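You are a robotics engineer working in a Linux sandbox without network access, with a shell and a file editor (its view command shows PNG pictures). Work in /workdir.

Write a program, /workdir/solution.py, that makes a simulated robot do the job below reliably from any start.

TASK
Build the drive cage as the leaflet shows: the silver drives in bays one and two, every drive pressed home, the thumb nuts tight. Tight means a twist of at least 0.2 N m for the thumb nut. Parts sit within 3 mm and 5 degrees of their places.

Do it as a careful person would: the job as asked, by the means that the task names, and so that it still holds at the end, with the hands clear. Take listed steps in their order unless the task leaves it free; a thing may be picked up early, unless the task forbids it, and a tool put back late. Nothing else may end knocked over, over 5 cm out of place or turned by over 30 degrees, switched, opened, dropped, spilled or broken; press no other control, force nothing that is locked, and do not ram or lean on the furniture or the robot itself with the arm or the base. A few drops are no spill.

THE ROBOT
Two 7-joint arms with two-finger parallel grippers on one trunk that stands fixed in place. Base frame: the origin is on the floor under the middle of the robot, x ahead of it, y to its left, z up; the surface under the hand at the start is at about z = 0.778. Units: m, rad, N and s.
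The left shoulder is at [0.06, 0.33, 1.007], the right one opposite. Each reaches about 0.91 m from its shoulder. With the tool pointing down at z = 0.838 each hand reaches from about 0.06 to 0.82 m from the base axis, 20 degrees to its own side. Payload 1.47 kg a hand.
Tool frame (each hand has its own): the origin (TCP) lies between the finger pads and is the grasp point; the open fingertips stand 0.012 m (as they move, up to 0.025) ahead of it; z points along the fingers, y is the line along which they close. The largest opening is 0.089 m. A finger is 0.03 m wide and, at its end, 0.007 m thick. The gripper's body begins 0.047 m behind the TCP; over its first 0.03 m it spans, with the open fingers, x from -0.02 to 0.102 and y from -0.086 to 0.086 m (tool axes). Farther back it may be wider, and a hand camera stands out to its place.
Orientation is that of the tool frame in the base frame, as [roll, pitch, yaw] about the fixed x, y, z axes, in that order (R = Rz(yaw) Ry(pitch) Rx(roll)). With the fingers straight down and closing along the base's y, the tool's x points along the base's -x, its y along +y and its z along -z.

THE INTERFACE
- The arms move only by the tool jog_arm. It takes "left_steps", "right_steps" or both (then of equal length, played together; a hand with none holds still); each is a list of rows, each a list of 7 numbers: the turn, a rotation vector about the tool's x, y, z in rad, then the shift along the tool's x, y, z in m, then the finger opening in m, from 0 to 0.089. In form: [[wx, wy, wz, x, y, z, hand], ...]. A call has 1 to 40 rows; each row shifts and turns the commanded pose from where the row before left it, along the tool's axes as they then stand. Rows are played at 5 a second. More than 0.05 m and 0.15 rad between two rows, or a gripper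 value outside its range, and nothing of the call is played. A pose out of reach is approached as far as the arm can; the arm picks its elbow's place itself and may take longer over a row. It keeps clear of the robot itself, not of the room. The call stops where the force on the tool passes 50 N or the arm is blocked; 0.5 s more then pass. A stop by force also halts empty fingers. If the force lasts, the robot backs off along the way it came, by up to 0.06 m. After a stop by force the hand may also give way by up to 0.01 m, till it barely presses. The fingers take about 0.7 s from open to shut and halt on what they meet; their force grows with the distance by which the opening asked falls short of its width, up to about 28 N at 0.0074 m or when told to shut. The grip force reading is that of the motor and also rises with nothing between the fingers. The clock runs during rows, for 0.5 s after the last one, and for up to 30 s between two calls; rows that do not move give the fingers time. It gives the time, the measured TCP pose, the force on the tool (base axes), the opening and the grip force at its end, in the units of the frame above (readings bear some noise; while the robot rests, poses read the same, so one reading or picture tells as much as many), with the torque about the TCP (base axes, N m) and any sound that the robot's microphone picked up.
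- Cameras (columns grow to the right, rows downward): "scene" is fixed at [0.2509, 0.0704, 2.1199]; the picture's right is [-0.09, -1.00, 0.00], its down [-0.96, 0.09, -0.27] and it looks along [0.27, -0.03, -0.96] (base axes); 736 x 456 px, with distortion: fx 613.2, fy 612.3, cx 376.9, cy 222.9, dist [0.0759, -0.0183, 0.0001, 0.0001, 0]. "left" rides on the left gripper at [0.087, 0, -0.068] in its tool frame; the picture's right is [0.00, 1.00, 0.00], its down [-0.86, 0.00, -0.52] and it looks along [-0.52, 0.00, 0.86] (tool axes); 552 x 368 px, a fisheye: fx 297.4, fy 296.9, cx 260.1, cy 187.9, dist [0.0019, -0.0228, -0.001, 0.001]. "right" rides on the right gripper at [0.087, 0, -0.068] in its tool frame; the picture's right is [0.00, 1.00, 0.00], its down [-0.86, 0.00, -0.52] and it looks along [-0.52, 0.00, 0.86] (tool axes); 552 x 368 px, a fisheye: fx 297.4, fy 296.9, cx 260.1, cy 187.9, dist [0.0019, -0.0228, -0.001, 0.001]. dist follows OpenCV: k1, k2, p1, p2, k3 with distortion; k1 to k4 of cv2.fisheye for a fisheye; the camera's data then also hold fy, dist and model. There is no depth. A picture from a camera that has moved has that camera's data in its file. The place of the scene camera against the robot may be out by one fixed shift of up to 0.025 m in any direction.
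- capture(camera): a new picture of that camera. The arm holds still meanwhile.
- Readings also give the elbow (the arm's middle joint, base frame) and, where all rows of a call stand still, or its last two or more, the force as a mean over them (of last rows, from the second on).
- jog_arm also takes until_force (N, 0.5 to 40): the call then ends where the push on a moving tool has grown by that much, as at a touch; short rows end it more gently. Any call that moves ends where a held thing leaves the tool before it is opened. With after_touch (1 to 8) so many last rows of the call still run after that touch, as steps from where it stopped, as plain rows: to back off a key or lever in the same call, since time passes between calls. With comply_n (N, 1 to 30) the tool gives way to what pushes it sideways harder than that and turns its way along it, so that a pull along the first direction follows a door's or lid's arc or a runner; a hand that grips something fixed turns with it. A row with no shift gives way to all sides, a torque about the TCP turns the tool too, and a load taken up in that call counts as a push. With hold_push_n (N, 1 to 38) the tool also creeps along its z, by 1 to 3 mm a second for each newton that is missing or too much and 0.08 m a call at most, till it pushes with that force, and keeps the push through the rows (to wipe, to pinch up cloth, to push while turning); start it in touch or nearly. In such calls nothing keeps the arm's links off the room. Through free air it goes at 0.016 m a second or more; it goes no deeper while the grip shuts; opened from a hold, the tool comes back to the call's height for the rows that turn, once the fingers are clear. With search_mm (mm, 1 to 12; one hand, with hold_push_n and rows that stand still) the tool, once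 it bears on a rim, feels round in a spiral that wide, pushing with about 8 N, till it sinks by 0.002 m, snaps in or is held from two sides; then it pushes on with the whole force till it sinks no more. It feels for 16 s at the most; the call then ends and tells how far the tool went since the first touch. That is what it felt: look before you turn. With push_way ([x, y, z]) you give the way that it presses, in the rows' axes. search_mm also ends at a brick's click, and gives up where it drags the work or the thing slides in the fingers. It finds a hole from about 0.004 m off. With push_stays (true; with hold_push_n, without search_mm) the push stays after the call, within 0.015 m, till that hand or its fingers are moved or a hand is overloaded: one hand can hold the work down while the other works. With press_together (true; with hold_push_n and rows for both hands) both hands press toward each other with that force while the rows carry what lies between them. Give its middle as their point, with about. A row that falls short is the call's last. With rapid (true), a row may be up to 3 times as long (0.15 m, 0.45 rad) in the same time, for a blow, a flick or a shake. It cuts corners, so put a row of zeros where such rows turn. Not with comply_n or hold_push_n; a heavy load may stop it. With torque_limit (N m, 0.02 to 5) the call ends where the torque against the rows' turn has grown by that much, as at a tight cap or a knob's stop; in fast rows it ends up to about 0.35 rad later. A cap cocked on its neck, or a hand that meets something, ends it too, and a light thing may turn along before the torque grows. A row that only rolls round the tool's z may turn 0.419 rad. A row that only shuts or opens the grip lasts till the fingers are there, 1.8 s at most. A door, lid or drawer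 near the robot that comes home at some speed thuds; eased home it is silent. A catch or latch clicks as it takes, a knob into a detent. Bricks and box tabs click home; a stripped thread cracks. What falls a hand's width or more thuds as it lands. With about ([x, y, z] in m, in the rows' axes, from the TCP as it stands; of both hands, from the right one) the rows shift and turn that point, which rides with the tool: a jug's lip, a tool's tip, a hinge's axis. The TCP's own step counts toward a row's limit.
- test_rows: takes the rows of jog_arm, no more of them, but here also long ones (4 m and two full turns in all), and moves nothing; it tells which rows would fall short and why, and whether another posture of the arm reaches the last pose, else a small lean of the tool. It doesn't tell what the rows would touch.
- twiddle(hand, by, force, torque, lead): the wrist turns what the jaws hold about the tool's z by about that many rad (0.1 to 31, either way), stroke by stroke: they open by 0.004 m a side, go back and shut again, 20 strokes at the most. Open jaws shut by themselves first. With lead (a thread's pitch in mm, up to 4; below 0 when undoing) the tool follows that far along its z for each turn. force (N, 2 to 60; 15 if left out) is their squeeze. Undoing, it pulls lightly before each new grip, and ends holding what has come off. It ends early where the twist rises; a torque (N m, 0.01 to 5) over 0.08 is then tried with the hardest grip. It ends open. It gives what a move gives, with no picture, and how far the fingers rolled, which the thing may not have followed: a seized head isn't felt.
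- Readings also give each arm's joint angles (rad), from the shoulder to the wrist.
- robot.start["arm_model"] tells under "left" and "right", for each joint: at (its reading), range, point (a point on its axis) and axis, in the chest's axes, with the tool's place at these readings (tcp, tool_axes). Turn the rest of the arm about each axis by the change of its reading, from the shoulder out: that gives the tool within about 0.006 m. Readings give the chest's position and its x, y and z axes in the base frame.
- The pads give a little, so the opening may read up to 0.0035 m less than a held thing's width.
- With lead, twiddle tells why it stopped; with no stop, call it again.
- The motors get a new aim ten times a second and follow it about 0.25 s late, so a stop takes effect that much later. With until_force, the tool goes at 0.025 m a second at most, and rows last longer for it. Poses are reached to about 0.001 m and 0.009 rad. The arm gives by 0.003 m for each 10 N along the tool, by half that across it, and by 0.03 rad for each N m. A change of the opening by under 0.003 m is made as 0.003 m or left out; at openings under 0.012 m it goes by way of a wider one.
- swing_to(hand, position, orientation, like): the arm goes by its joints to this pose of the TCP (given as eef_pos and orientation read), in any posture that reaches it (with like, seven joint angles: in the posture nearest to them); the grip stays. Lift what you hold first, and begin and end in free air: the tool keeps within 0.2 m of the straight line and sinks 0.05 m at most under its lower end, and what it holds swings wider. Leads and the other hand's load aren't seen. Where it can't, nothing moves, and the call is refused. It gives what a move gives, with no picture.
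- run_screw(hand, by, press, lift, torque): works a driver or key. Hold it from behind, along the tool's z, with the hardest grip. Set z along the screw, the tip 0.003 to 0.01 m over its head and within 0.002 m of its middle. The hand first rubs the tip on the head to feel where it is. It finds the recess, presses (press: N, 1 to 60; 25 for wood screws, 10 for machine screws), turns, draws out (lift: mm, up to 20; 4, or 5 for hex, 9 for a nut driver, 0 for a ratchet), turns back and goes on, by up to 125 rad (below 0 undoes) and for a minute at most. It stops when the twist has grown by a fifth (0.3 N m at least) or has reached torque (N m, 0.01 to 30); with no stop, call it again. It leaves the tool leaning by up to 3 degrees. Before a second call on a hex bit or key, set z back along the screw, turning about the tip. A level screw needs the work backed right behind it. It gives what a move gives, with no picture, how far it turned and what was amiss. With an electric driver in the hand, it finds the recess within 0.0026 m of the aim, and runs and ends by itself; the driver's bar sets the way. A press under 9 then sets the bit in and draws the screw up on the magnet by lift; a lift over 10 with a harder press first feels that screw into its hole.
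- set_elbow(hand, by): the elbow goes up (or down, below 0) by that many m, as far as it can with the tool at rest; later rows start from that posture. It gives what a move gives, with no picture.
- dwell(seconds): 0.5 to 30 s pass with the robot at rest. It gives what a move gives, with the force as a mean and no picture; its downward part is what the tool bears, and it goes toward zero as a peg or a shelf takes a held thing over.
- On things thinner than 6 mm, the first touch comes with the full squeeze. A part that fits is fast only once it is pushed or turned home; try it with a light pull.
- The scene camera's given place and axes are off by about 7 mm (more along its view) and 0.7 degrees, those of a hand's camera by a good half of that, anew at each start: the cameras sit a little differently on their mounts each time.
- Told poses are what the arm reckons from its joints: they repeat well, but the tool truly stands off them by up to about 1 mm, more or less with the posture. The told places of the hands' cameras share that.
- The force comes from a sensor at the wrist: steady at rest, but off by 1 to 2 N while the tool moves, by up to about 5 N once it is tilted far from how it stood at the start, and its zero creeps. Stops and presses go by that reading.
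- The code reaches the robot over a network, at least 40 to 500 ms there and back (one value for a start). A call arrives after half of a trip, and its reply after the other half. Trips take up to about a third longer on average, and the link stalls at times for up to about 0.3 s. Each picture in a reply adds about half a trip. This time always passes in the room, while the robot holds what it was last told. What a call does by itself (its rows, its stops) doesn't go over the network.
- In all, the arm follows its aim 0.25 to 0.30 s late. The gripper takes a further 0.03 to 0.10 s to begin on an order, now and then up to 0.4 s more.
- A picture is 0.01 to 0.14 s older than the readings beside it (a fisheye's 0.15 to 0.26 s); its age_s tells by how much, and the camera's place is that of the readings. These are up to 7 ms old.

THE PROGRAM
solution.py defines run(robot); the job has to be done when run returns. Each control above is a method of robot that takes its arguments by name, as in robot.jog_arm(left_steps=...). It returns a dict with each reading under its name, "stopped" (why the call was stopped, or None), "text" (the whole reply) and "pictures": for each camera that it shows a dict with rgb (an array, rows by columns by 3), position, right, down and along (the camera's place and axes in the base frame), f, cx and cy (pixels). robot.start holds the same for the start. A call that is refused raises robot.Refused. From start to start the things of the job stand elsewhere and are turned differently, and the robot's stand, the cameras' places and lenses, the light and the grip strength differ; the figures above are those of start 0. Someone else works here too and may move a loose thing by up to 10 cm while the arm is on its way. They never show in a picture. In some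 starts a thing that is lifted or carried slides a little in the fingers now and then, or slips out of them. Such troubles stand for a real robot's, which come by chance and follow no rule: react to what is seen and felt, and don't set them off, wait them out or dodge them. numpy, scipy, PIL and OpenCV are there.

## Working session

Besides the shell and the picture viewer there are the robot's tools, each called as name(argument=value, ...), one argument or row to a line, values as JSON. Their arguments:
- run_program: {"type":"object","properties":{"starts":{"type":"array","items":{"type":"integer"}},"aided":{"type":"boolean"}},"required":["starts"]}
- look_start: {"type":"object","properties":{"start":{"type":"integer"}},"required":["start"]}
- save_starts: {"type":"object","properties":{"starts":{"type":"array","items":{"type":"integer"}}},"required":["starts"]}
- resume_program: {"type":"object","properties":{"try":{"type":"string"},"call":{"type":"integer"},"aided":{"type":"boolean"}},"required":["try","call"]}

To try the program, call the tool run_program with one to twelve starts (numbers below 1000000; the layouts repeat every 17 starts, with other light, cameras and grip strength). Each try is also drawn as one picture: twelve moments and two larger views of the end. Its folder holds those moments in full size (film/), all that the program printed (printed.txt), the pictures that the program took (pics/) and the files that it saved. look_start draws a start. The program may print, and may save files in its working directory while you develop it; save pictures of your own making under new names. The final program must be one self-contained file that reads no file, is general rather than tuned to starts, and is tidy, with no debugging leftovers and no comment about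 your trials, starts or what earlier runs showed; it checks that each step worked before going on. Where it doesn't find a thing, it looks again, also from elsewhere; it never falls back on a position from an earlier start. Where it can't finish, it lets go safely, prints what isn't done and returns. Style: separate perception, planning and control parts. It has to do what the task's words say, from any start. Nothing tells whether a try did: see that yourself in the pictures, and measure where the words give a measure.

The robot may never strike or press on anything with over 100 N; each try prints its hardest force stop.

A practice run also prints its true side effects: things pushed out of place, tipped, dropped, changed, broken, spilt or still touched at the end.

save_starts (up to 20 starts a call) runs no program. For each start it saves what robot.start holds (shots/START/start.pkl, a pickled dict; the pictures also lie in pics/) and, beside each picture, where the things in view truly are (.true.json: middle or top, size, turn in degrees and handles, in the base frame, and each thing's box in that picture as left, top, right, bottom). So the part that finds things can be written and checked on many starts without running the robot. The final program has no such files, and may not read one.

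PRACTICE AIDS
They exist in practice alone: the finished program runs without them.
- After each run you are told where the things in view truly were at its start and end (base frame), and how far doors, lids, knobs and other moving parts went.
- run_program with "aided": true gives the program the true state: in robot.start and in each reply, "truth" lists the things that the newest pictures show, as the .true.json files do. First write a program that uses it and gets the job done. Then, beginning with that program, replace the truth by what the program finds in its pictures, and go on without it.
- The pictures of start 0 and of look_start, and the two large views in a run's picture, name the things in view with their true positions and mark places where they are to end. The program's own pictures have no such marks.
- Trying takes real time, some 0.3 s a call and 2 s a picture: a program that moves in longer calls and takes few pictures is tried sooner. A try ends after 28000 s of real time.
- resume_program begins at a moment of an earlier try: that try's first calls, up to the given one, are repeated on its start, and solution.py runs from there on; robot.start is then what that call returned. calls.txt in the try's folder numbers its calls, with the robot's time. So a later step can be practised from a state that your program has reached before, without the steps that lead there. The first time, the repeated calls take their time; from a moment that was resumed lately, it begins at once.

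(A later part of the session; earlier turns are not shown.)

```bash
cd /workdir && ls && ls dev runs && cat dev/cam.py dev/exlib.py
```

```text
dev
pics
runs
shots
solution.py
start0
dev:
ba.py
cam.py
exlib.py
mont.py
mount2.pkl
ortho.py
sl.py

runs:
002_start2
003_start2
004_start2
005_start2
006_start2
007_start0
007_start1
007_start3
007_start4
007_start5
007_start6
007_start7
007_start8
007_start9
008_start2
009_start2
010_start2
011_start2
012_start2
013_start2
014_start2
015_start2
016_start2
017_start2
018_start11
018_start13
018_start19
018_start2
018_start36
018_start4
018_start6
018_start7
018_start8
018_start9
019_start2
020_start2
import numpy as np, cv2, json, pickle
class Cam:
    def __init__(s, p):
        s.p=np.array(p['position'],float)
        R=np.array([p['right'],p['down'],p['along']],float).T
        u,_,vt=np.linalg.svd(R); s.R=u@vt
        s.K=np.array([[p['f'],0,p['cx']],[0,p.get('fy',p['f']),p['cy']],[0,0,1]])
        s.d=np.array(p['dist'],float); s.fish=p['model']=='fisheye'; s.rgb=p.get('rgb')
    def proj(s,P):
        P=np.asarray(P,float); q=(P.reshape(-1,3)-s.p)@s.R
        if s.fish:
            r=np.hypot(q[:,0],q[:,1]); t=np.arctan2(r,q[:,2]); t2=t*t
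            k=t*(1+t2*(s.d[0]+t2*(s.d[1]+t2*(s.d[2]+t2*s.d[3]))))/np.maximum(r,1e-12)
            uv=np.c_[q[:,0]*k*s.K[0,0]+s.K[0,2],q[:,1]*k*s.K[1,1]+s.K[1,2]]
        else:
            uv=cv2.projectPoints(q,np.zeros(3),np.zeros(3),s.K,s.d)[0].reshape(-1,2)
        return uv.reshape(P.shape[:-1]+(2,))
    def ray(s,uv):
        uv=np.asarray(uv,float).reshape(-1,1,2)
        n=(cv2.fisheye.undistortPoints(uv,s.K,s.d) if s.fish else cv2.undistortPoints(uv,s.K,s.d)).reshape(-1,2)
        v=np.c_[n,np.ones(len(n))]@s.R.T
        return v/np.linalg.norm(v,axis=1)[:,None]
    def onz(s,uv,z):
        v=s.ray(uv); return s.p+v*((z-s.p[2])/v[:,2])[:,None]
def load(png):
    p=json.load(open(png[:-4]+'.json')); p['rgb']=cv2.imread(png)[:,:,::-1].copy(); return Cam(p)
def tri(cams,uvs):
    A=np.zeros((3,3));b=np.zeros(3)
    for c,uv in zip(cams,uvs):
        v=c.ray(uv)[0]; M=np.eye(3)-np.outer(v,v); A+=M;b+=M@c.p
    return np.linalg.solve(A,b)
import numpy as np, cv2, time
from scipy.spatial.transform import Rotation as Rot
np.set_printoptions(precision=4,suppress=True,linewidth=200)
DOWN=np.diag([-1.,1,-1])
def Rz(a): return Rot.from_euler('z',a).as_matrix()
def Ry(a): return Rot.from_euler('y',a).as_matrix()
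def Rx(a): return Rot.from_euler('x',a).as_matrix()
def ori(yaw=0,pitch=0,roll=0): return Rz(np.radians(yaw))@Ry(np.radians(-pitch))@Rx(np.radians(roll))@DOWN
CAMP=np.array([0.087,0,-0.068]); CAMA=np.array([-0.517,0,0.856])
class Arm:
    def __init__(s,robot,side):
        s.r=robot; s.side=side; s.take(robot.start); s.w=min(0.089,s.width)
    def take(s,r):
        s.last=r; k=s.side+'_'
        s.p=np.array(r[k+'eef_pos']); s.R=Rot.from_euler('xyz',r[k+'orientation']).as_matrix()
        s.width=r[k+'width']; s.F=np.array(r[k+'wrist_force']); s.T=np.array(r[k+'wrist_torque']); s.q=r[k+'joint angles']
    def rows(s,p0,R0,p,R,w,step=0.04,turn=0.12):
        rv=Rot.from_matrix(R0.T@R).as_rotvec()
        n=int(max(1,np.ceil(np.linalg.norm(p-p0)/step),np.ceil(np.linalg.norm(rv)/turn)))
        out=[]
        for i in range(n):
            Ri=R0@Rot.from_rotvec(rv*i/n).as_matrix()
            out.append([float(v) for v in (*(rv/n),*(Ri.T@(p-p0)/n),w)])
        return out
    def go(s,p=None,R=None,w=None,step=0.04,turn=0.12,still=0,verbose=True,**kw):
        p=s.p if p is None else np.array(p,float); R=s.R if R is None else R
        if w is not None: s.w=w
        rows=s.rows(s.p,s.R,p,R,s.w,step,turn)+[[0,0,0,0,0,0,s.w]]*still
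        for i in range(0,len(rows),40):
            t=time.time()
            r=s.r.jog_arm(**{s.side+'_steps':rows[i:i+40]},**kw); s.take(r)
        if verbose: print(s.side,'go',p,'err mm',(s.p-p)*1000,'rot mrad',Rot.from_matrix(s.R@R.T).as_rotvec()*1000,'w',s.width,'F',s.F,'T',s.T,'stop',r['stopped'],'t',r['t'],list(r['pictures']),round(time.time()-t,2))
        return r
    def look(s,P,d,R,name=None):
        s.go(np.array(P)-R@(CAMP+d*CAMA),R)
        return s.shot(name)
    def shot(s,name=None):
        r=s.r.capture(camera=s.side); pic=r['pictures'][s.side]
        print('shot',name)
        return pic
def head(h=0,pitch=0,roll=0):
    """tool down, camera side toward heading h; pitch>0 swings the fingers toward the camera side"""
    return Rz(np.radians(h))@Ry(np.radians(-pitch))@Rx(np.radians(roll))@np.diag([1.,-1,-1])
class Kin:
    def __init__(s,start,side):
        m=start['arm_model'][side]; s.q0=np.array(m['at']); s.rng=np.array(m['range']); c=np.array(start['chest position'])
        s.pt=np.array(m['point'])+c; s.ax=np.array(m['axis']); s.ax/=np.linalg.norm(s.ax,axis=1)[:,None]
        s.tcp=np.array(m['tcp'])+c; s.R0=Rot.from_matrix(np.array(m['tool_axes']).T).as_matrix()
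    def fk(s,q):
        R=np.eye(3); t=np.zeros(3); P=[];A=[]
        for i in range(7):
            P.append(R@s.pt[i]+t); A.append(R@s.ax[i])
            Ri=cv2.Rodrigues(s.ax[i]*(q[i]-s.q0[i]))[0]
            t=t+R@(s.pt[i]-Ri@s.pt[i]); R=R@Ri
        return R@s.tcp+t,R@s.R0,np.array(P),np.array(A)
    def ik(s,p,R):
        d=p-s.pt[0]; az=np.arctan2(d[1],d[0]); q=np.array([az*s.ax[0][2],0.1,0,1.7,0,1.3,0.])
        _,R1,_,A=s.fk(q); 
        q[6]=np.clip(np.arctan2(np.cross(R1[:,0],R[:,0])@A[6],R1[:,0]@R[:,0]),-3,3)
        free=[0,1,3,4,5,6]
        for it in range(100):
            p1,R1,P,A=s.fk(q); e=np.r_[p-p1,0.3*Rot.from_matrix(R@R1.T).as_rotvec()]
            if np.linalg.norm(e)<1e-5: break
            J=np.c_[np.cross(A,p1-P),0.3*A].T[:,free]
            dq=J.T@np.linalg.solve(J@J.T+1e-4*np.eye(6),e); dq*=min(1,0.3/np.abs(dq).max())
            q[free]+=dq; q=np.clip(q,s.rng[:,0],s.rng[:,1])
        return q,np.linalg.norm(e)
def swing(a,p,R):
    k=Kin(a.r.start,a.side); q,e=k.ik(np.array(p,float),R)
    t=time.time()
    r=a.r.swing_to(hand=a.side,position=[float(v) for v in p],orientation=[float(v) for v in Rot.from_matrix(R).as_euler('xyz')],like=[float(v) for v in q]); a.take(r)
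    print('swing',a.side,p,'want',q,round(e,4),'got',a.q,a.p,r[a.side+'_elbow'],r['stopped'],r['t'],round(time.time()-t,2))
class Arm2(Arm):
    """keeps the commanded pose"""
    def sw(s,p,h=0,pt=0):
        swing(s,p,head(h,pt)); s.cp=np.array(p,float); s.cR=head(h,pt); s.h=np.array([h,pt,0.])
    def to(s,p=None,h=None,pt=0,rl=0,w=None,step=0.04,turn=7,still=0,verbose=True,**kw):
        p=s.cp if p is None else np.array(p,float); a=s.h if h is None else np.array([h,pt,rl],float)
        if w is not None: s.w=w
        n=int(max(1,np.ceil(np.linalg.norm(p-s.cp)/step-1e-6),np.ceil(np.linalg.norm(a-s.h)/turn)))
        rows=[]; p0,R0=s.cp,s.cR
        for i in range(1,n+1):
            pi=s.cp+(p-s.cp)*i/n; Ri=head(*(s.h+(a-s.h)*i/n))
            rows.append([float(v) for v in (*Rot.from_matrix(R0.T@Ri).as_rotvec(),*(R0.T@(pi-p0)),s.w)]); p0,R0=pi,Ri
        rows+=[[0,0,0,0,0,0,s.w]]*still
        t=time.time()
        for i in range(0,len(rows),40):
            r=s.r.jog_arm(**{s.side+'_steps':rows[i:i+40]},**kw); s.take(r)
            if r['stopped']: break
        s.cp,s.cR,s.h=p,R0,a
        if verbose: print(s.side,'to',p,a,'err',np.round((s.p-p)*1000,1),np.round(Rot.from_matrix(s.R@R0.T).as_rotvec()*1000,1),'w',s.width,'g',r[s.side+'_finger_force'],'F',s.F,'T',s.T,r['stopped'],r['t'],round(time.time()-t,1),'q3',s.q[2])
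        if r['stopped']: s.cp,s.cR=s.p,s.R
        return r
    def view(s,P,d,h,pt=0,name=''):
        s.to(np.array(P)-head(h,pt)@(CAMP+d*CAMA),h,pt); return s.shot(name)
def truth(robot,names=None,cam='scene',show=True):
    r=robot.capture(camera=cam); T=r['truth']
    if isinstance(T,dict): T=T.get('things',T)
    if show:
        for t in T:
            if names is None or any(n in t['name'] for n in names): print('  T',{k:v for k,v in t.items() if k not in('box','size')})
    return T
def said(r):
    import re
    txt=r['text']
    return ' | '.join(l for l in txt.split('\n') if not re.match(r'^(t|left_|right_|chest)',l))[:600]
def adopt(a):
    """take over the measured pose as the commanded one"""
    a.cp,a.cR=a.p.copy(),a.R.copy()
    M=a.R@np.diag([1.,-1,-1]); h,p,r=Rot.from_matrix(M).as_euler('ZYX',degrees=True); a.h=np.array([h,-p,r])
def both(robot):
    L=Arm2(robot,'left'); A=Arm2(robot,'right'); adopt(L); adopt(A); return L,A
def said(r):
    import re
    txt=r['text']
    return ' | '.join(l for l in txt.split('\n') if not re.match(r'^(t:|left_|right_|chest|left joints|right joints)',l))[:700]
def Tr(robot,names,cam):
    T=truth(robot,show=False,cam=cam)
    print('  T',[(t['name'][:9],t['centre'],t['yaw'],t['tilt']) for t in T if any(n in t['name'] for n in names)]); return T
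def mv(a,p=None,h=None,pt=0,**kw):
    a.cp=a.p.copy(); return a.to(p,a.h[0] if h is None else h,pt,**kw)
def dz(a,d,**kw):
    return a.to(a.cp+[0,0,d],*a.h,**kw)
```

```bash
cd /workdir && cat dev/ba.py dev/ortho.py dev/mont.py; cat solution.py | head -150
```

```text
import sys,glob; sys.path.insert(0,'/workdir/dev')
from cam import *
from scipy.optimize import least_squares
from scipy.spatial.transform import Rotation as Rot
import copy
np.set_printoptions(precision=4,suppress=True,linewidth=200)
def adj(c,x):
    d=copy.copy(c); d.p=c.p+c.R@x[:3]; d.R=c.R@Rot.from_rotvec(x[3:6]).as_matrix(); return d
def calib(files):
    cams=[load(f) for f in files]
    sift=cv2.SIFT_create(contrastThreshold=0.02,enable_precise_upscale=True); F=[]
    for c in cams:
        k,d=sift.detectAndCompute(cv2.cvtColor(c.rgb,cv2.COLOR_RGB2GRAY),None)
        uv=np.array([p.pt for p in k]); F.append((c.ray(uv)@c.R,d))
    A=[]
    for i in range(len(cams)):
        for j in range(i):
            if np.linalg.norm(cams[i].p-cams[j].p)<0.03: continue
            m=cv2.BFMatcher().knnMatch(F[i][1],F[j][1],k=2)
            for a,b in m:
                if a.distance<0.7*b.distance and np.linalg.norm(F[i][0][a.queryIdx]-F[j][0][a.trainIdx])>0.02: A.append((i,j,*F[i][0][a.queryIdx],*F[j][0][a.trainIdx]))
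    A=np.array(A); I=A[:,0].astype(int);J=A[:,1].astype(int)
    P=np.array([c.p for c in cams]);R=np.array([c.R for c in cams])
    def res(x):
        p=P+R@x[:3]; Q=R@Rot.from_rotvec(x[3:]).as_matrix()
        a=np.einsum('nij,nj->ni',Q[I],A[:,2:5]); b=np.einsum('nij,nj->ni',Q[J],A[:,5:8]); t=p[I]-p[J]; t/=np.linalg.norm(t,axis=1)[:,None]
        e=np.einsum('ni,ni->n',np.cross(a,b),t); s=np.sqrt(np.sum(np.cross(a,t)**2,1)+np.sum(np.cross(b,t)**2,1))
        return e/s*297
    x=np.zeros(6)
    for s in (5,2,1,0.5): r=least_squares(res,x,loss='cauchy',f_scale=s,x_scale=0.001); x=r.x
    e=res(x); ok=abs(e)<1.5
    print(len(e),ok.sum(),'rms',e[ok].std(),'x',x*1000,'sd',np.sqrt(np.diag(np.linalg.inv(r.jac.T@r.jac)))*0.5*1000)
    return x
if __name__=='__main__':
    out={}
    for side in ('right','left'):
        for run in ('003','004','005','00[345]'):
            fs=sorted(glob.glob(f'runs/{run}_start2/pics/*_{side}.png'))
            print(side,run,len(fs)); out[side]=calib(fs)
    pickle.dump(out,open('dev/mount2.pkl','wb'))
import sys; sys.path.insert(0,'/workdir/dev')
from ba import *
M2={'right':np.array([4.2,0.0,-6.3,1.0,7.5,0.5])/1000,'left':np.array([0.3,-0.6,3.3,-1.5,-10.8,-1.1])/1000}
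def ld(f,M=M2): return adj(load(f),M['right' if 'right' in f else 'left'])
def frame(x,y,yaw,z=0.778):
    return np.array([x,y,z]),Rot.from_euler('z',yaw,degrees=True).as_matrix()
def ortho(c,fr,ax,val,ur,vr,s=5,g=1,grid=10,gain=1):
    """plane: ax='z' -> u=X,v=Y ; 'y' -> u=X,v=Z ; 'x' -> u=Y,v=Z ; mm"""
    u=np.arange(ur[0]*s,ur[1]*s+1)/s; v=np.arange(vr[1]*s,vr[0]*s-1,-1)/s
    U,V=np.meshgrid(u,v); W=np.full_like(U,val)
    P=np.stack({'z':(U,V,W),'y':(U,W,V),'x':(W,U,V)}[ax],-1)/1000@fr[1].T+fr[0]
    uv=c.proj(P).astype(np.float32)
    im=cv2.remap(c.rgb[:,:,::-1],uv[...,0],uv[...,1],cv2.INTER_CUBIC)
    im=np.clip(255*gain*(im/255.)**g,0,255).astype(np.uint8).copy()
    for a in range(int(np.ceil(ur[0]/grid))*grid,ur[1]+1,grid):
        cv2.putText(im,str(a),(int((a-ur[0])*s)-8,10),0,0.35,(0,255,255),1)
        for b in range(int(np.ceil(vr[0]/grid))*grid,vr[1]+1,grid):
            cv2.drawMarker(im,(int((a-ur[0])*s),int((vr[1]-b)*s)),(0,0,255),cv2.MARKER_CROSS,5,1)
    for b in range(int(np.ceil(vr[0]/grid))*grid,vr[1]+1,grid): cv2.putText(im,str(b),(0,int((vr[1]-b)*s)+4),0,0.35,(0,255,255),1)
    return im
def sheet(ims,cols,out):
    H=max(i.shape[0] for i in ims);W=max(i.shape[1] for i in ims)
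    ims=[cv2.copyMakeBorder(i,0,H-i.shape[0]+3,0,W-i.shape[1]+3,0) for i in ims]
    while len(ims)%cols: ims.append(ims[0]*0)
    cv2.imwrite(out,np.vstack([np.hstack(ims[i:i+cols]) for i in range(0,len(ims),cols)]))
import sys,cv2,numpy as np
# mont.py out scale cols files...
out,sc,cols=sys.argv[1],float(sys.argv[2]),int(sys.argv[3]); fs=sys.argv[4:]
ims=[]
for f in fs:
    rot=f.endswith('@'); f=f.rstrip('@'); g=1
    if '^' in f: f,g=f.split('^'); g=float(g)
    crop=None
    if ':' in f: f,c=f.split(':'); crop=[int(v) for v in c.split(',')]
    im=cv2.imread(f)
    if crop: im=im[crop[1]:crop[3],crop[0]:crop[2]]
    if g!=1: im=(255*(im/255.)**g).astype(np.uint8)
    if rot: im=im[::-1,::-1].copy()
    im=cv2.resize(im,None,fx=sc,fy=sc,interpolation=cv2.INTER_CUBIC)
    cv2.putText(im,f.split('/')[-1][:-4],(3,14),0,0.5,(0,255,255),1); ims.append(im)
H=max(i.shape[0] for i in ims);W=max(i.shape[1] for i in ims)
ims=[cv2.copyMakeBorder(i,0,H-i.shape[0],0,W-i.shape[1],0) for i in ims]
while len(ims)%cols: ims.append(ims[0]*0)
cv2.imwrite(out,np.vstack([np.hstack(ims[i:i+cols]) for i in range(0,len(ims),cols)]))
import numpy as np, cv2, time
from scipy.spatial.transform import Rotation as Rot
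np.set_printoptions(precision=4,suppress=True,linewidth=200)
DOWN=np.diag([-1.,1,-1])
def Rz(a): return Rot.from_euler('z',a).as_matrix()
def Ry(a): return Rot.from_euler('y',a).as_matrix()
def Rx(a): return Rot.from_euler('x',a).as_matrix()
def ori(yaw=0,pitch=0,roll=0): return Rz(np.radians(yaw))@Ry(np.radians(-pitch))@Rx(np.radians(roll))@DOWN
CAMP=np.array([0.087,0,-0.068]); CAMA=np.array([-0.517,0,0.856])
class Arm:
    def __init__(s,robot,side):
        s.r=robot; s.side=side; s.take(robot.start); s.w=min(0.089,s.width)
    def take(s,r):
        s.last=r; k=s.side+'_'
        s.p=np.array(r[k+'eef_pos']); s.R=Rot.from_euler('xyz',r[k+'orientation']).as_matrix()
        s.width=r[k+'width']; s.F=np.array(r[k+'wrist_force']); s.T=np.array(r[k+'wrist_torque']); s.q=r[k+'joint angles']
    def rows(s,p0,R0,p,R,w,step=0.04,turn=0.12):
        rv=Rot.from_matrix(R0.T@R).as_rotvec()
        n=int(max(1,np.ceil(np.linalg.norm(p-p0)/step),np.ceil(np.linalg.norm(rv)/turn)))
        out=[]
        for i in range(n):
            Ri=R0@Rot.from_rotvec(rv*i/n).as_matrix()
            out.append([float(v) for v in (*(rv/n),*(Ri.T@(p-p0)/n),w)])
        return out
    def go(s,p=None,R=None,w=None,step=0.04,turn=0.12,still=0,verbose=True,**kw):
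        p=s.p if p is None else np.array(p,float); R=s.R if R is None else R
        if w is not None: s.w=w
        rows=s.rows(s.p,s.R,p,R,s.w,step,turn)+[[0,0,0,0,0,0,s.w]]*still
        for i in range(0,len(rows),40):
            t=time.time()
            r=s.r.jog_arm(**{s.side+'_steps':rows[i:i+40]},**kw); s.take(r)
        if verbose: print(s.side,'go',p,'err mm',(s.p-p)*1000,'rot mrad',Rot.from_matrix(s.R@R.T).as_rotvec()*1000,'w',s.width,'F',s.F,'T',s.T,'stop',r['stopped'],'t',r['t'],list(r['pictures']),round(time.time()-t,2))
        return r
    def look(s,P,d,R,name=None):
        s.go(np.array(P)-R@(CAMP+d*CAMA),R)
        return s.shot(name)
    def shot(s,name=None):
        r=s.r.capture(camera=s.side); pic=r['pictures'][s.side]
        print('shot',name)
        return pic
def head(h=0,pitch=0,roll=0):
    """tool down, camera side toward heading h; pitch>0 swings the fingers toward the camera side"""
    return Rz(np.radians(h))@Ry(np.radians(-pitch))@Rx(np.radians(roll))@np.diag([1.,-1,-1])
class Kin:
    def __init__(s,start,side):
        m=start['arm_model'][side]; s.q0=np.array(m['at']); s.rng=np.array(m['range']); c=np.array(start['chest position'])
        s.pt=np.array(m['point'])+c; s.ax=np.array(m['axis']); s.ax/=np.linalg.norm(s.ax,axis=1)[:,None]
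        s.tcp=np.array(m['tcp'])+c; s.R0=Rot.from_matrix(np.array(m['tool_axes']).T).as_matrix()
    def fk(s,q):
        R=np.eye(3); t=np.zeros(3); P=[];A=[]
        for i in range(7):
            P.append(R@s.pt[i]+t); A.append(R@s.ax[i])
            Ri=cv2.Rodrigues(s.ax[i]*(q[i]-s.q0[i]))[0]
            t=t+R@(s.pt[i]-Ri@s.pt[i]); R=R@Ri
        return R@s.tcp+t,R@s.R0,np.array(P),np.array(A)
    def ik(s,p,R):
        d=p-s.pt[0]; az=np.arctan2(d[1],d[0]); q=np.array([az*s.ax[0][2],0.1,0,1.7,0,1.3,0.])
        _,R1,_,A=s.fk(q); 
        q[6]=np.clip(np.arctan2(np.cross(R1[:,0],R[:,0])@A[6],R1[:,0]@R[:,0]),-3,3)
        free=[0,1,3,4,5,6]
        for it in range(100):
            p1,R1,P,A=s.fk(q); e=np.r_[p-p1,0.3*Rot.from_matrix(R@R1.T).as_rotvec()]
            if np.linalg.norm(e)<1e-5: break
            J=np.c_[np.cross(A,p1-P),0.3*A].T[:,free]
            dq=J.T@np.linalg.solve(J@J.T+1e-4*np.eye(6),e); dq*=min(1,0.3/np.abs(dq).max())
            q[free]+=dq; q=np.clip(q,s.rng[:,0],s.rng[:,1])
        return q,np.linalg.norm(e)
def swing(a,p,R):
    k=Kin(a.r.start,a.side); q,e=k.ik(np.array(p,float),R)
    t=time.time()
    r=a.r.swing_to(hand=a.side,position=[float(v) for v in p],orientation=[float(v) for v in Rot.from_matrix(R).as_euler('xyz')],like=[float(v) for v in q]); a.take(r)
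    print('swing',a.side,p,'want',q,round(e,4),'got',a.q,a.p,r[a.side+'_elbow'],r['stopped'],r['t'],round(time.time()-t,2))
class Arm2(Arm):
    """keeps the commanded pose"""
    def sw(s,p,h=0,pt=0):
        swing(s,p,head(h,pt)); s.cp=np.array(p,float); s.cR=head(h,pt); s.h=np.array([h,pt,0.])
    def to(s,p=None,h=None,pt=0,rl=0,w=None,step=0.04,turn=7,still=0,verbose=True,**kw):
        p=s.cp if p is None else np.array(p,float); a=s.h if h is None else np.array([h,pt,rl],float)
        if w is not None: s.w=w
        n=int(max(1,np.ceil(np.linalg.norm(p-s.cp)/step-1e-6),np.ceil(np.linalg.norm(a-s.h)/turn)))
        rows=[]; p0,R0=s.cp,s.cR
        for i in range(1,n+1):
            pi=s.cp+(p-s.cp)*i/n; Ri=head(*(s.h+(a-s.h)*i/n))
            rows.append([float(v) for v in (*Rot.from_matrix(R0.T@Ri).as_rotvec(),*(R0.T@(pi-p0)),s.w)]); p0,R0=pi,Ri
        rows+=[[0,0,0,0,0,0,s.w]]*still
        t=time.time()
        for i in range(0,len(rows),40):
            r=s.r.jog_arm(**{s.side+'_steps':rows[i:i+40]},**kw); s.take(r)
            if r['stopped']: break
        s.cp,s.cR,s.h=p,R0,a
        if verbose: print(s.side,'to',p,a,'err',np.round((s.p-p)*1000,1),np.round(Rot.from_matrix(s.R@R0.T).as_rotvec()*1000,1),'w',s.width,'g',r[s.side+'_finger_force'],'F',s.F,'T',s.T,r['stopped'],r['t'],round(time.time()-t,1),'q3',s.q[2])
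        if r['stopped']: s.cp,s.cR=s.p,s.R
        return r
    def view(s,P,d,h,pt=0,name=''):
        s.to(np.array(P)-head(h,pt)@(CAMP+d*CAMA),h,pt); return s.shot(name)
def truth(robot,names=None,cam='scene',show=True):
    r=robot.capture(camera=cam); T=r['truth']
    if isinstance(T,dict): T=T.get('things',T)
    if show:
        for t in T:
            if names is None or any(n in t['name'] for n in names): print('  T',{k:v for k,v in t.items() if k not in('box','size')})
    return T
def said(r):
    import re
    txt=r['text']
    return ' | '.join(l for l in txt.split('\n') if not re.match(r'^(t|left_|right_|chest)',l))[:600]
def adopt(a):
    """take over the measured pose as the commanded one"""
    a.cp,a.cR=a.p.copy(),a.R.copy()
    M=a.R@np.diag([1.,-1,-1]); h,p,r=Rot.from_matrix(M).as_euler('ZYX',degrees=True); a.h=np.array([h,-p,r])
def both(robot):
    L=Arm2(robot,'left'); A=Arm2(robot,'right'); adopt(L); adopt(A); return L,A
def said(r):
    import re
    txt=r['text']
    return ' | '.join(l for l in txt.split('\n') if not re.match(r'^(t:|left_|right_|chest|left joints|right joints)',l))[:700]
def Tr(robot,names,cam):
    T=truth(robot,show=False,cam=cam)
    print('  T',[(t['name'][:9],t['centre'],t['yaw'],t['tilt']) for t in T if any(n in t['name'] for n in names)]); return T
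def mv(a,p=None,h=None,pt=0,**kw):
    a.cp=a.p.copy(); return a.to(p,a.h[0] if h is None else h,pt,**kw)
def dz(a,d,**kw):
    return a.to(a.cp+[0,0,d],*a.h,**kw)
def run(robot):
    L=Arm2(robot,'left'); A=Arm2(robot,'right'); q=dict(verbose=False); log=open('log.txt','w')
    L.go(L.p*[1,1,0]+[0,0,1.13],**q); A.go(A.p*[1,1,0]+[0,0,1.13],**q)
    import io,contextlib
    with contextlib.redirect_stdout(io.StringIO()): L.sw([0.42,0.15,1.05]); A.sw([0.42,-0.35,1.08])
    rng=np.random.default_rng(0)
    def rep(tag): print(f'{tag:12s}',np.round((L.p-L.cp)*1000,1),np.round(Rot.from_matrix(L.R@L.cR.T).as_rotvec()*1000,0),L.last['t'],file=log,flush=True)
    for k in range(3):
        L.to([0.45,0.25,1.0],0,**q); L.to([0.38+0.02*k,-0.03,1.0],0,**q); rep('arrive')
        dz(L,0,still=3,**q); rep('still')
        for d in (-3,-3,-3,-3): dz(L,d/1000,**q); rep(f'dz{d}')
        for d in (10,-10,10): dz(L,d/1000,**q); rep(f'dz{d}')
        for d in (-3,-3,-10): dz(L,d/1000,until_force=4,**q); rep(f'uf{d}')
        for d in (0.5,0.5,0.5,-0.5,-0.5,-0.5): L.to(L.cp+[d/1000,0,-0.002],0,**q); rep(f'dx{d}')
        for d in (0.5,0.5,-0.5,-0.5): L.to(L.cp+[0,d/1000,0.002],0,**q); rep(f'dy{d}')
```

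View /workdir/start0/pics/000_scene.png

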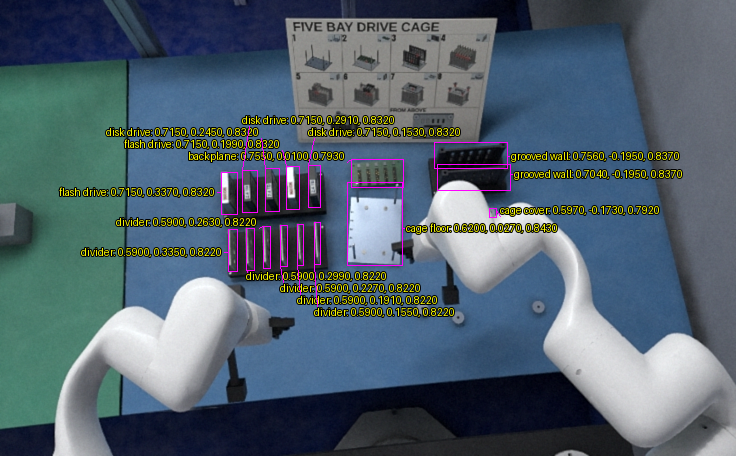

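```bash
cd /workdir && ls runs/007_start0/pics | head -60; python3 dev/mont.py /tmp/a.png 0.8 3 runs/007_start0/pics/{008,010,013,015,018,021}_right.png runs/007_start0/pics/{025,027,030,032,035}_left.png; cat runs/007_start0/pics/008_right.json; ls shots/0 shots/0/pics; cat shots/0/pics/*scene.true.json | head -c 3500
```

```text
000_left.json
000_left.png
000_right.json
000_right.png
000_scene.json
000_scene.png
008_right.json
008_right.png
010_right.json
010_right.png
013_right.json
013_right.png
015_right.json
015_right.png
018_right.json
018_right.png
021_right.json
021_right.png
025_left.json
025_left.png
027_left.json
027_left.png
030_left.json
030_left.png
032_left.json
032_left.png
035_left.json
035_left.png
{"position": [0.5365, -0.0195, 1.1475], "right": [-0.0004, -1.0, 0.0054], "down": [-0.857, 0.0032, 0.5153], "along": [-0.5153, -0.0043, -0.857], "f": 297.4, "cx": 260.1, "cy": 187.9, "fy": 296.9, "dist": [0.0019, -0.0228, -0.001, 0.001], "model": "fisheye", "age_s": 0.197}shots/0:
pics
start.pkl

shots/0/pics:
000_left.json
000_left.png
000_left.true.json
000_right.json
000_right.png
000_right.true.json
000_scene.json
000_scene.png
000_scene.true.json
{"time_s": 0.0, "things": [{"name": "cage floor", "centre": [0.62, 0.027, 0.843], "size": [0.152, 0.116, 0.13], "yaw": 172.0, "tilt": 0, "foot_top_z": [0.778, 0.908], "box": [347, 182, 402, 265]}, {"name": "backplane", "centre": [0.755, 0.01, 0.793], "size": [0.116, 0.058, 0.01], "yaw": -90.0, "tilt": 0, "foot_top_z": [0.788, 0.798], "box": [351, 159, 403, 187]}, {"name": "grooved wall", "centre": [0.704, -0.195, 0.837], "size": [0.145, 0.013, 0.11], "yaw": -90.0, "tilt": 0, "foot_top_z": [0.782, 0.892], "box": [437, 164, 510, 190]}, {"name": "grooved wall", "centre": [0.756, -0.195, 0.837], "size": [0.145, 0.013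, 0.11], "yaw": 90.0, "tilt": 0, "foot_top_z": [0.782, 0.892], "box": [434, 142, 507, 168]}, {"name": "divider", "centre": [0.59, 0.335, 0.822], "size": [0.003, 0.076, 0.08], "yaw": -90.0, "tilt": 0, "foot_top_z": [0.782, 0.862], "box": [228, 229, 237, 271]}, {"name": "divider", "centre": [0.59, 0.299, 0.822], "size": [0.003, 0.076, 0.08], "yaw": -90.0, "tilt": 0, "foot_top_z": [0.782, 0.862], "box": [246, 228, 254, 270]}, {"name": "divider", "centre": [0.59, 0.263, 0.822], "size": [0.003, 0.076, 0.08], "yaw": -90.0, "tilt": 0, "foot_top_z": [0.782, 0.862], "box": [263, 226, 270, 268]}, {"name": "divider", "centre": [0.59, 0.227, 0.822], "size": [0.003, 0.076, 0.08], "yaw": -90.0, "tilt": 0, "foot_top_z": [0.782, 0.862], "box": [280, 225, 287, 266]}, {"name": "divider", "centre": [0.59, 0.191, 0.822], "size": [0.003, 0.076, 0.08], "yaw": -90.0, "tilt": 0, "foot_top_z": [0.782, 0.862], "box": [297, 224, 303, 265]}, {"name": "divider", "centre": [0.59, 0.155, 0.822], "size": [0.003, 0.076, 0.08], "yaw": -90.0, "tilt": 0, "foot_top_z": [0.782, 0.862], "box": [314, 222, 320, 264]}, {"name": "cage cover", "centre": [0.597, -0.173, 0.792], "size": [0.152, 0.104, 0.029], "yaw": -89.0, "tilt": 0, "foot_top_z": [0.778, 0.807], "box": [489, 208, 496, 217]}, {"name": "flash drive", "centre": [0.715, 0.199, 0.832], "size": [0.015, 0.07, 0.1], "yaw": -90.0, "tilt": 0, "foot_top_z": [0.782, 0.882], "box": [286, 166, 299, 209]}, {"name": "flash drive", "centre": [0.715, 0.337, 0.832], "size": [0.015, 0.07, 0.1], "yaw": -90.0, "tilt": 0, "foot_top_z": [0.782, 0.882], "box": [221, 172, 237, 214]}, {"name": "disk drive", "centre": [0.715, 0.153, 0.832], "size": [0.015, 0.07, 0.1], "yaw": -90.0, "tilt": 0, "foot_top_z": [0.782, 0.882], "box": [308, 165, 320, 207]}, {"name": "disk drive", "centre":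 [0.715, 0.245, 0.832], "size": [0.015, 0.07, 0.1], "yaw": -90.0, "tilt": 0, "foot_top_z": [0.782, 0.882], "box": [265, 168, 279, 211]}, {"name": "disk drive", "centre": [0.715, 0.291, 0.832], "size": [0.015, 0.07, 0.1], "yaw": -90.0, "tilt": 0, "foot_top_z": [0.782, 0.882], "box": [242, 170, 257, 212]}]}
```

View /tmp/a.png

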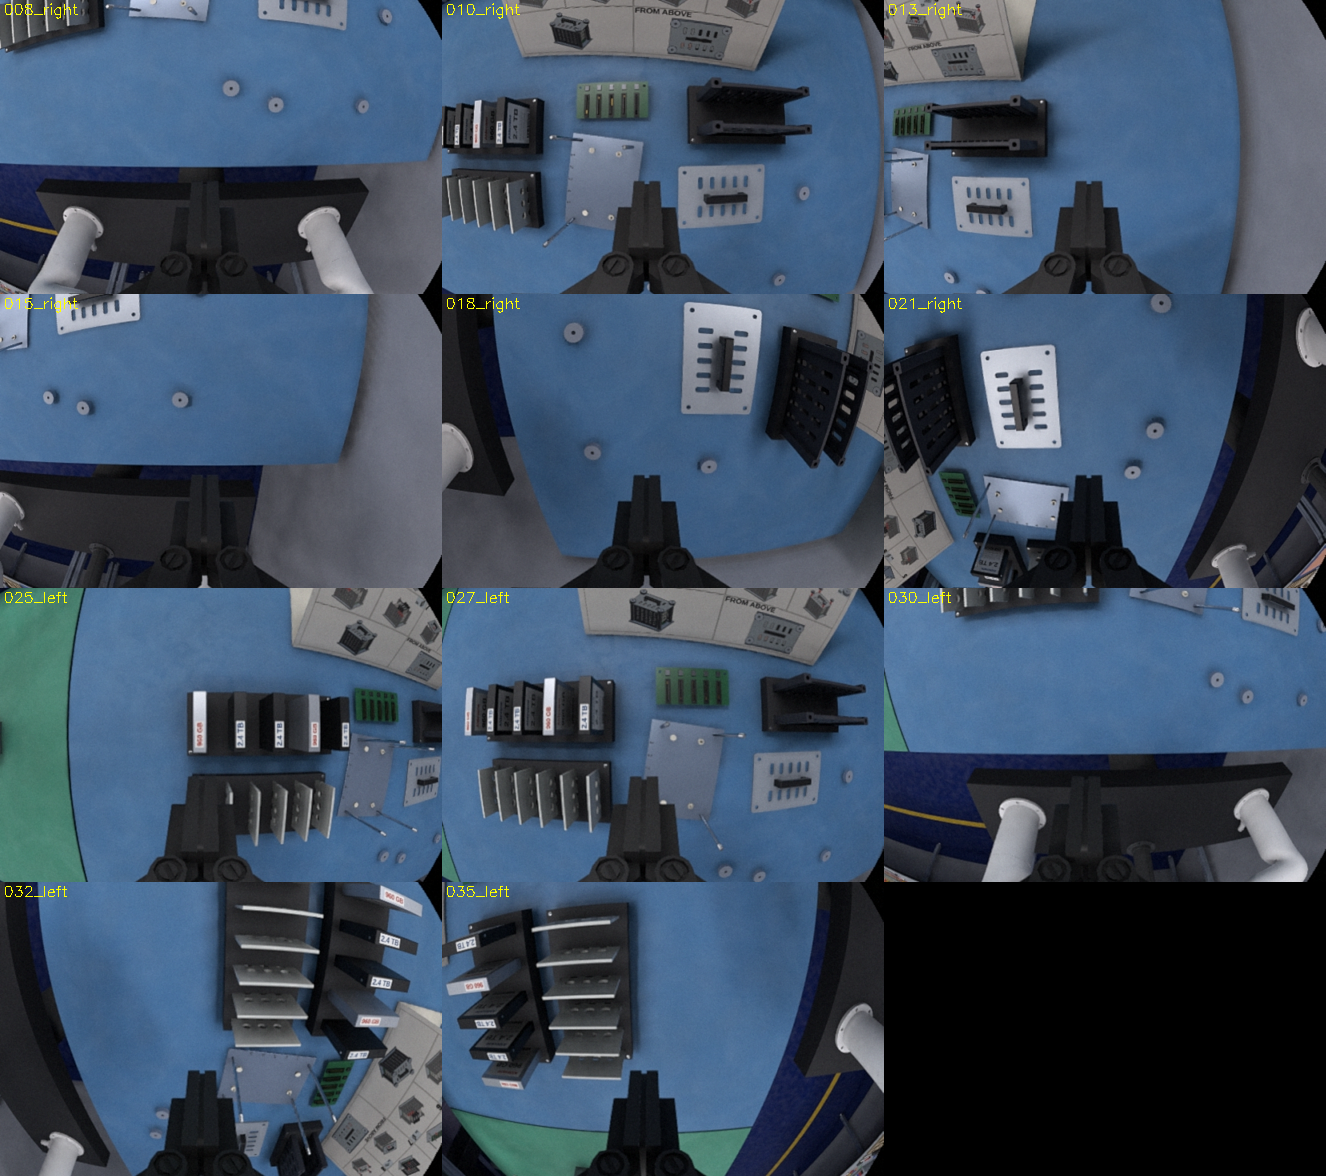

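```bash
cd /workdir && python3 dev/mont.py /tmp/a.png 0.8 3 runs/007_start{1,3,4,5,6,7,8,9}/pics/010_right.png runs/007_start{5,6,7,8}/pics/027_left.png; cat runs/007_start0/calls.txt | cut -c1-220 | head -40
```

```text
1 0.8 s jog_arm
2 2.0 s jog_arm
3 5.4 s swing_to
4 9.6 s swing_to
5 11.4 s jog_arm
6 11.5 s capture
7 13.7 s jog_arm
8 13.8 s capture
9 16.6 s jog_arm
10 16.6 s capture
11 19.1 s jog_arm
12 19.1 s capture
13 22.9 s jog_arm
14 23.0 s capture
15 29.4 s jog_arm
16 29.4 s capture
17 32.7 s jog_arm
18 35.3 s jog_arm
19 35.3 s capture
20 37.9 s jog_arm
21 38.0 s capture
22 40.4 s jog_arm
23 40.5 s capture
24 44.3 s jog_arm
25 44.4 s capture
26 50.8 s jog_arm
27 50.8 s capture
```

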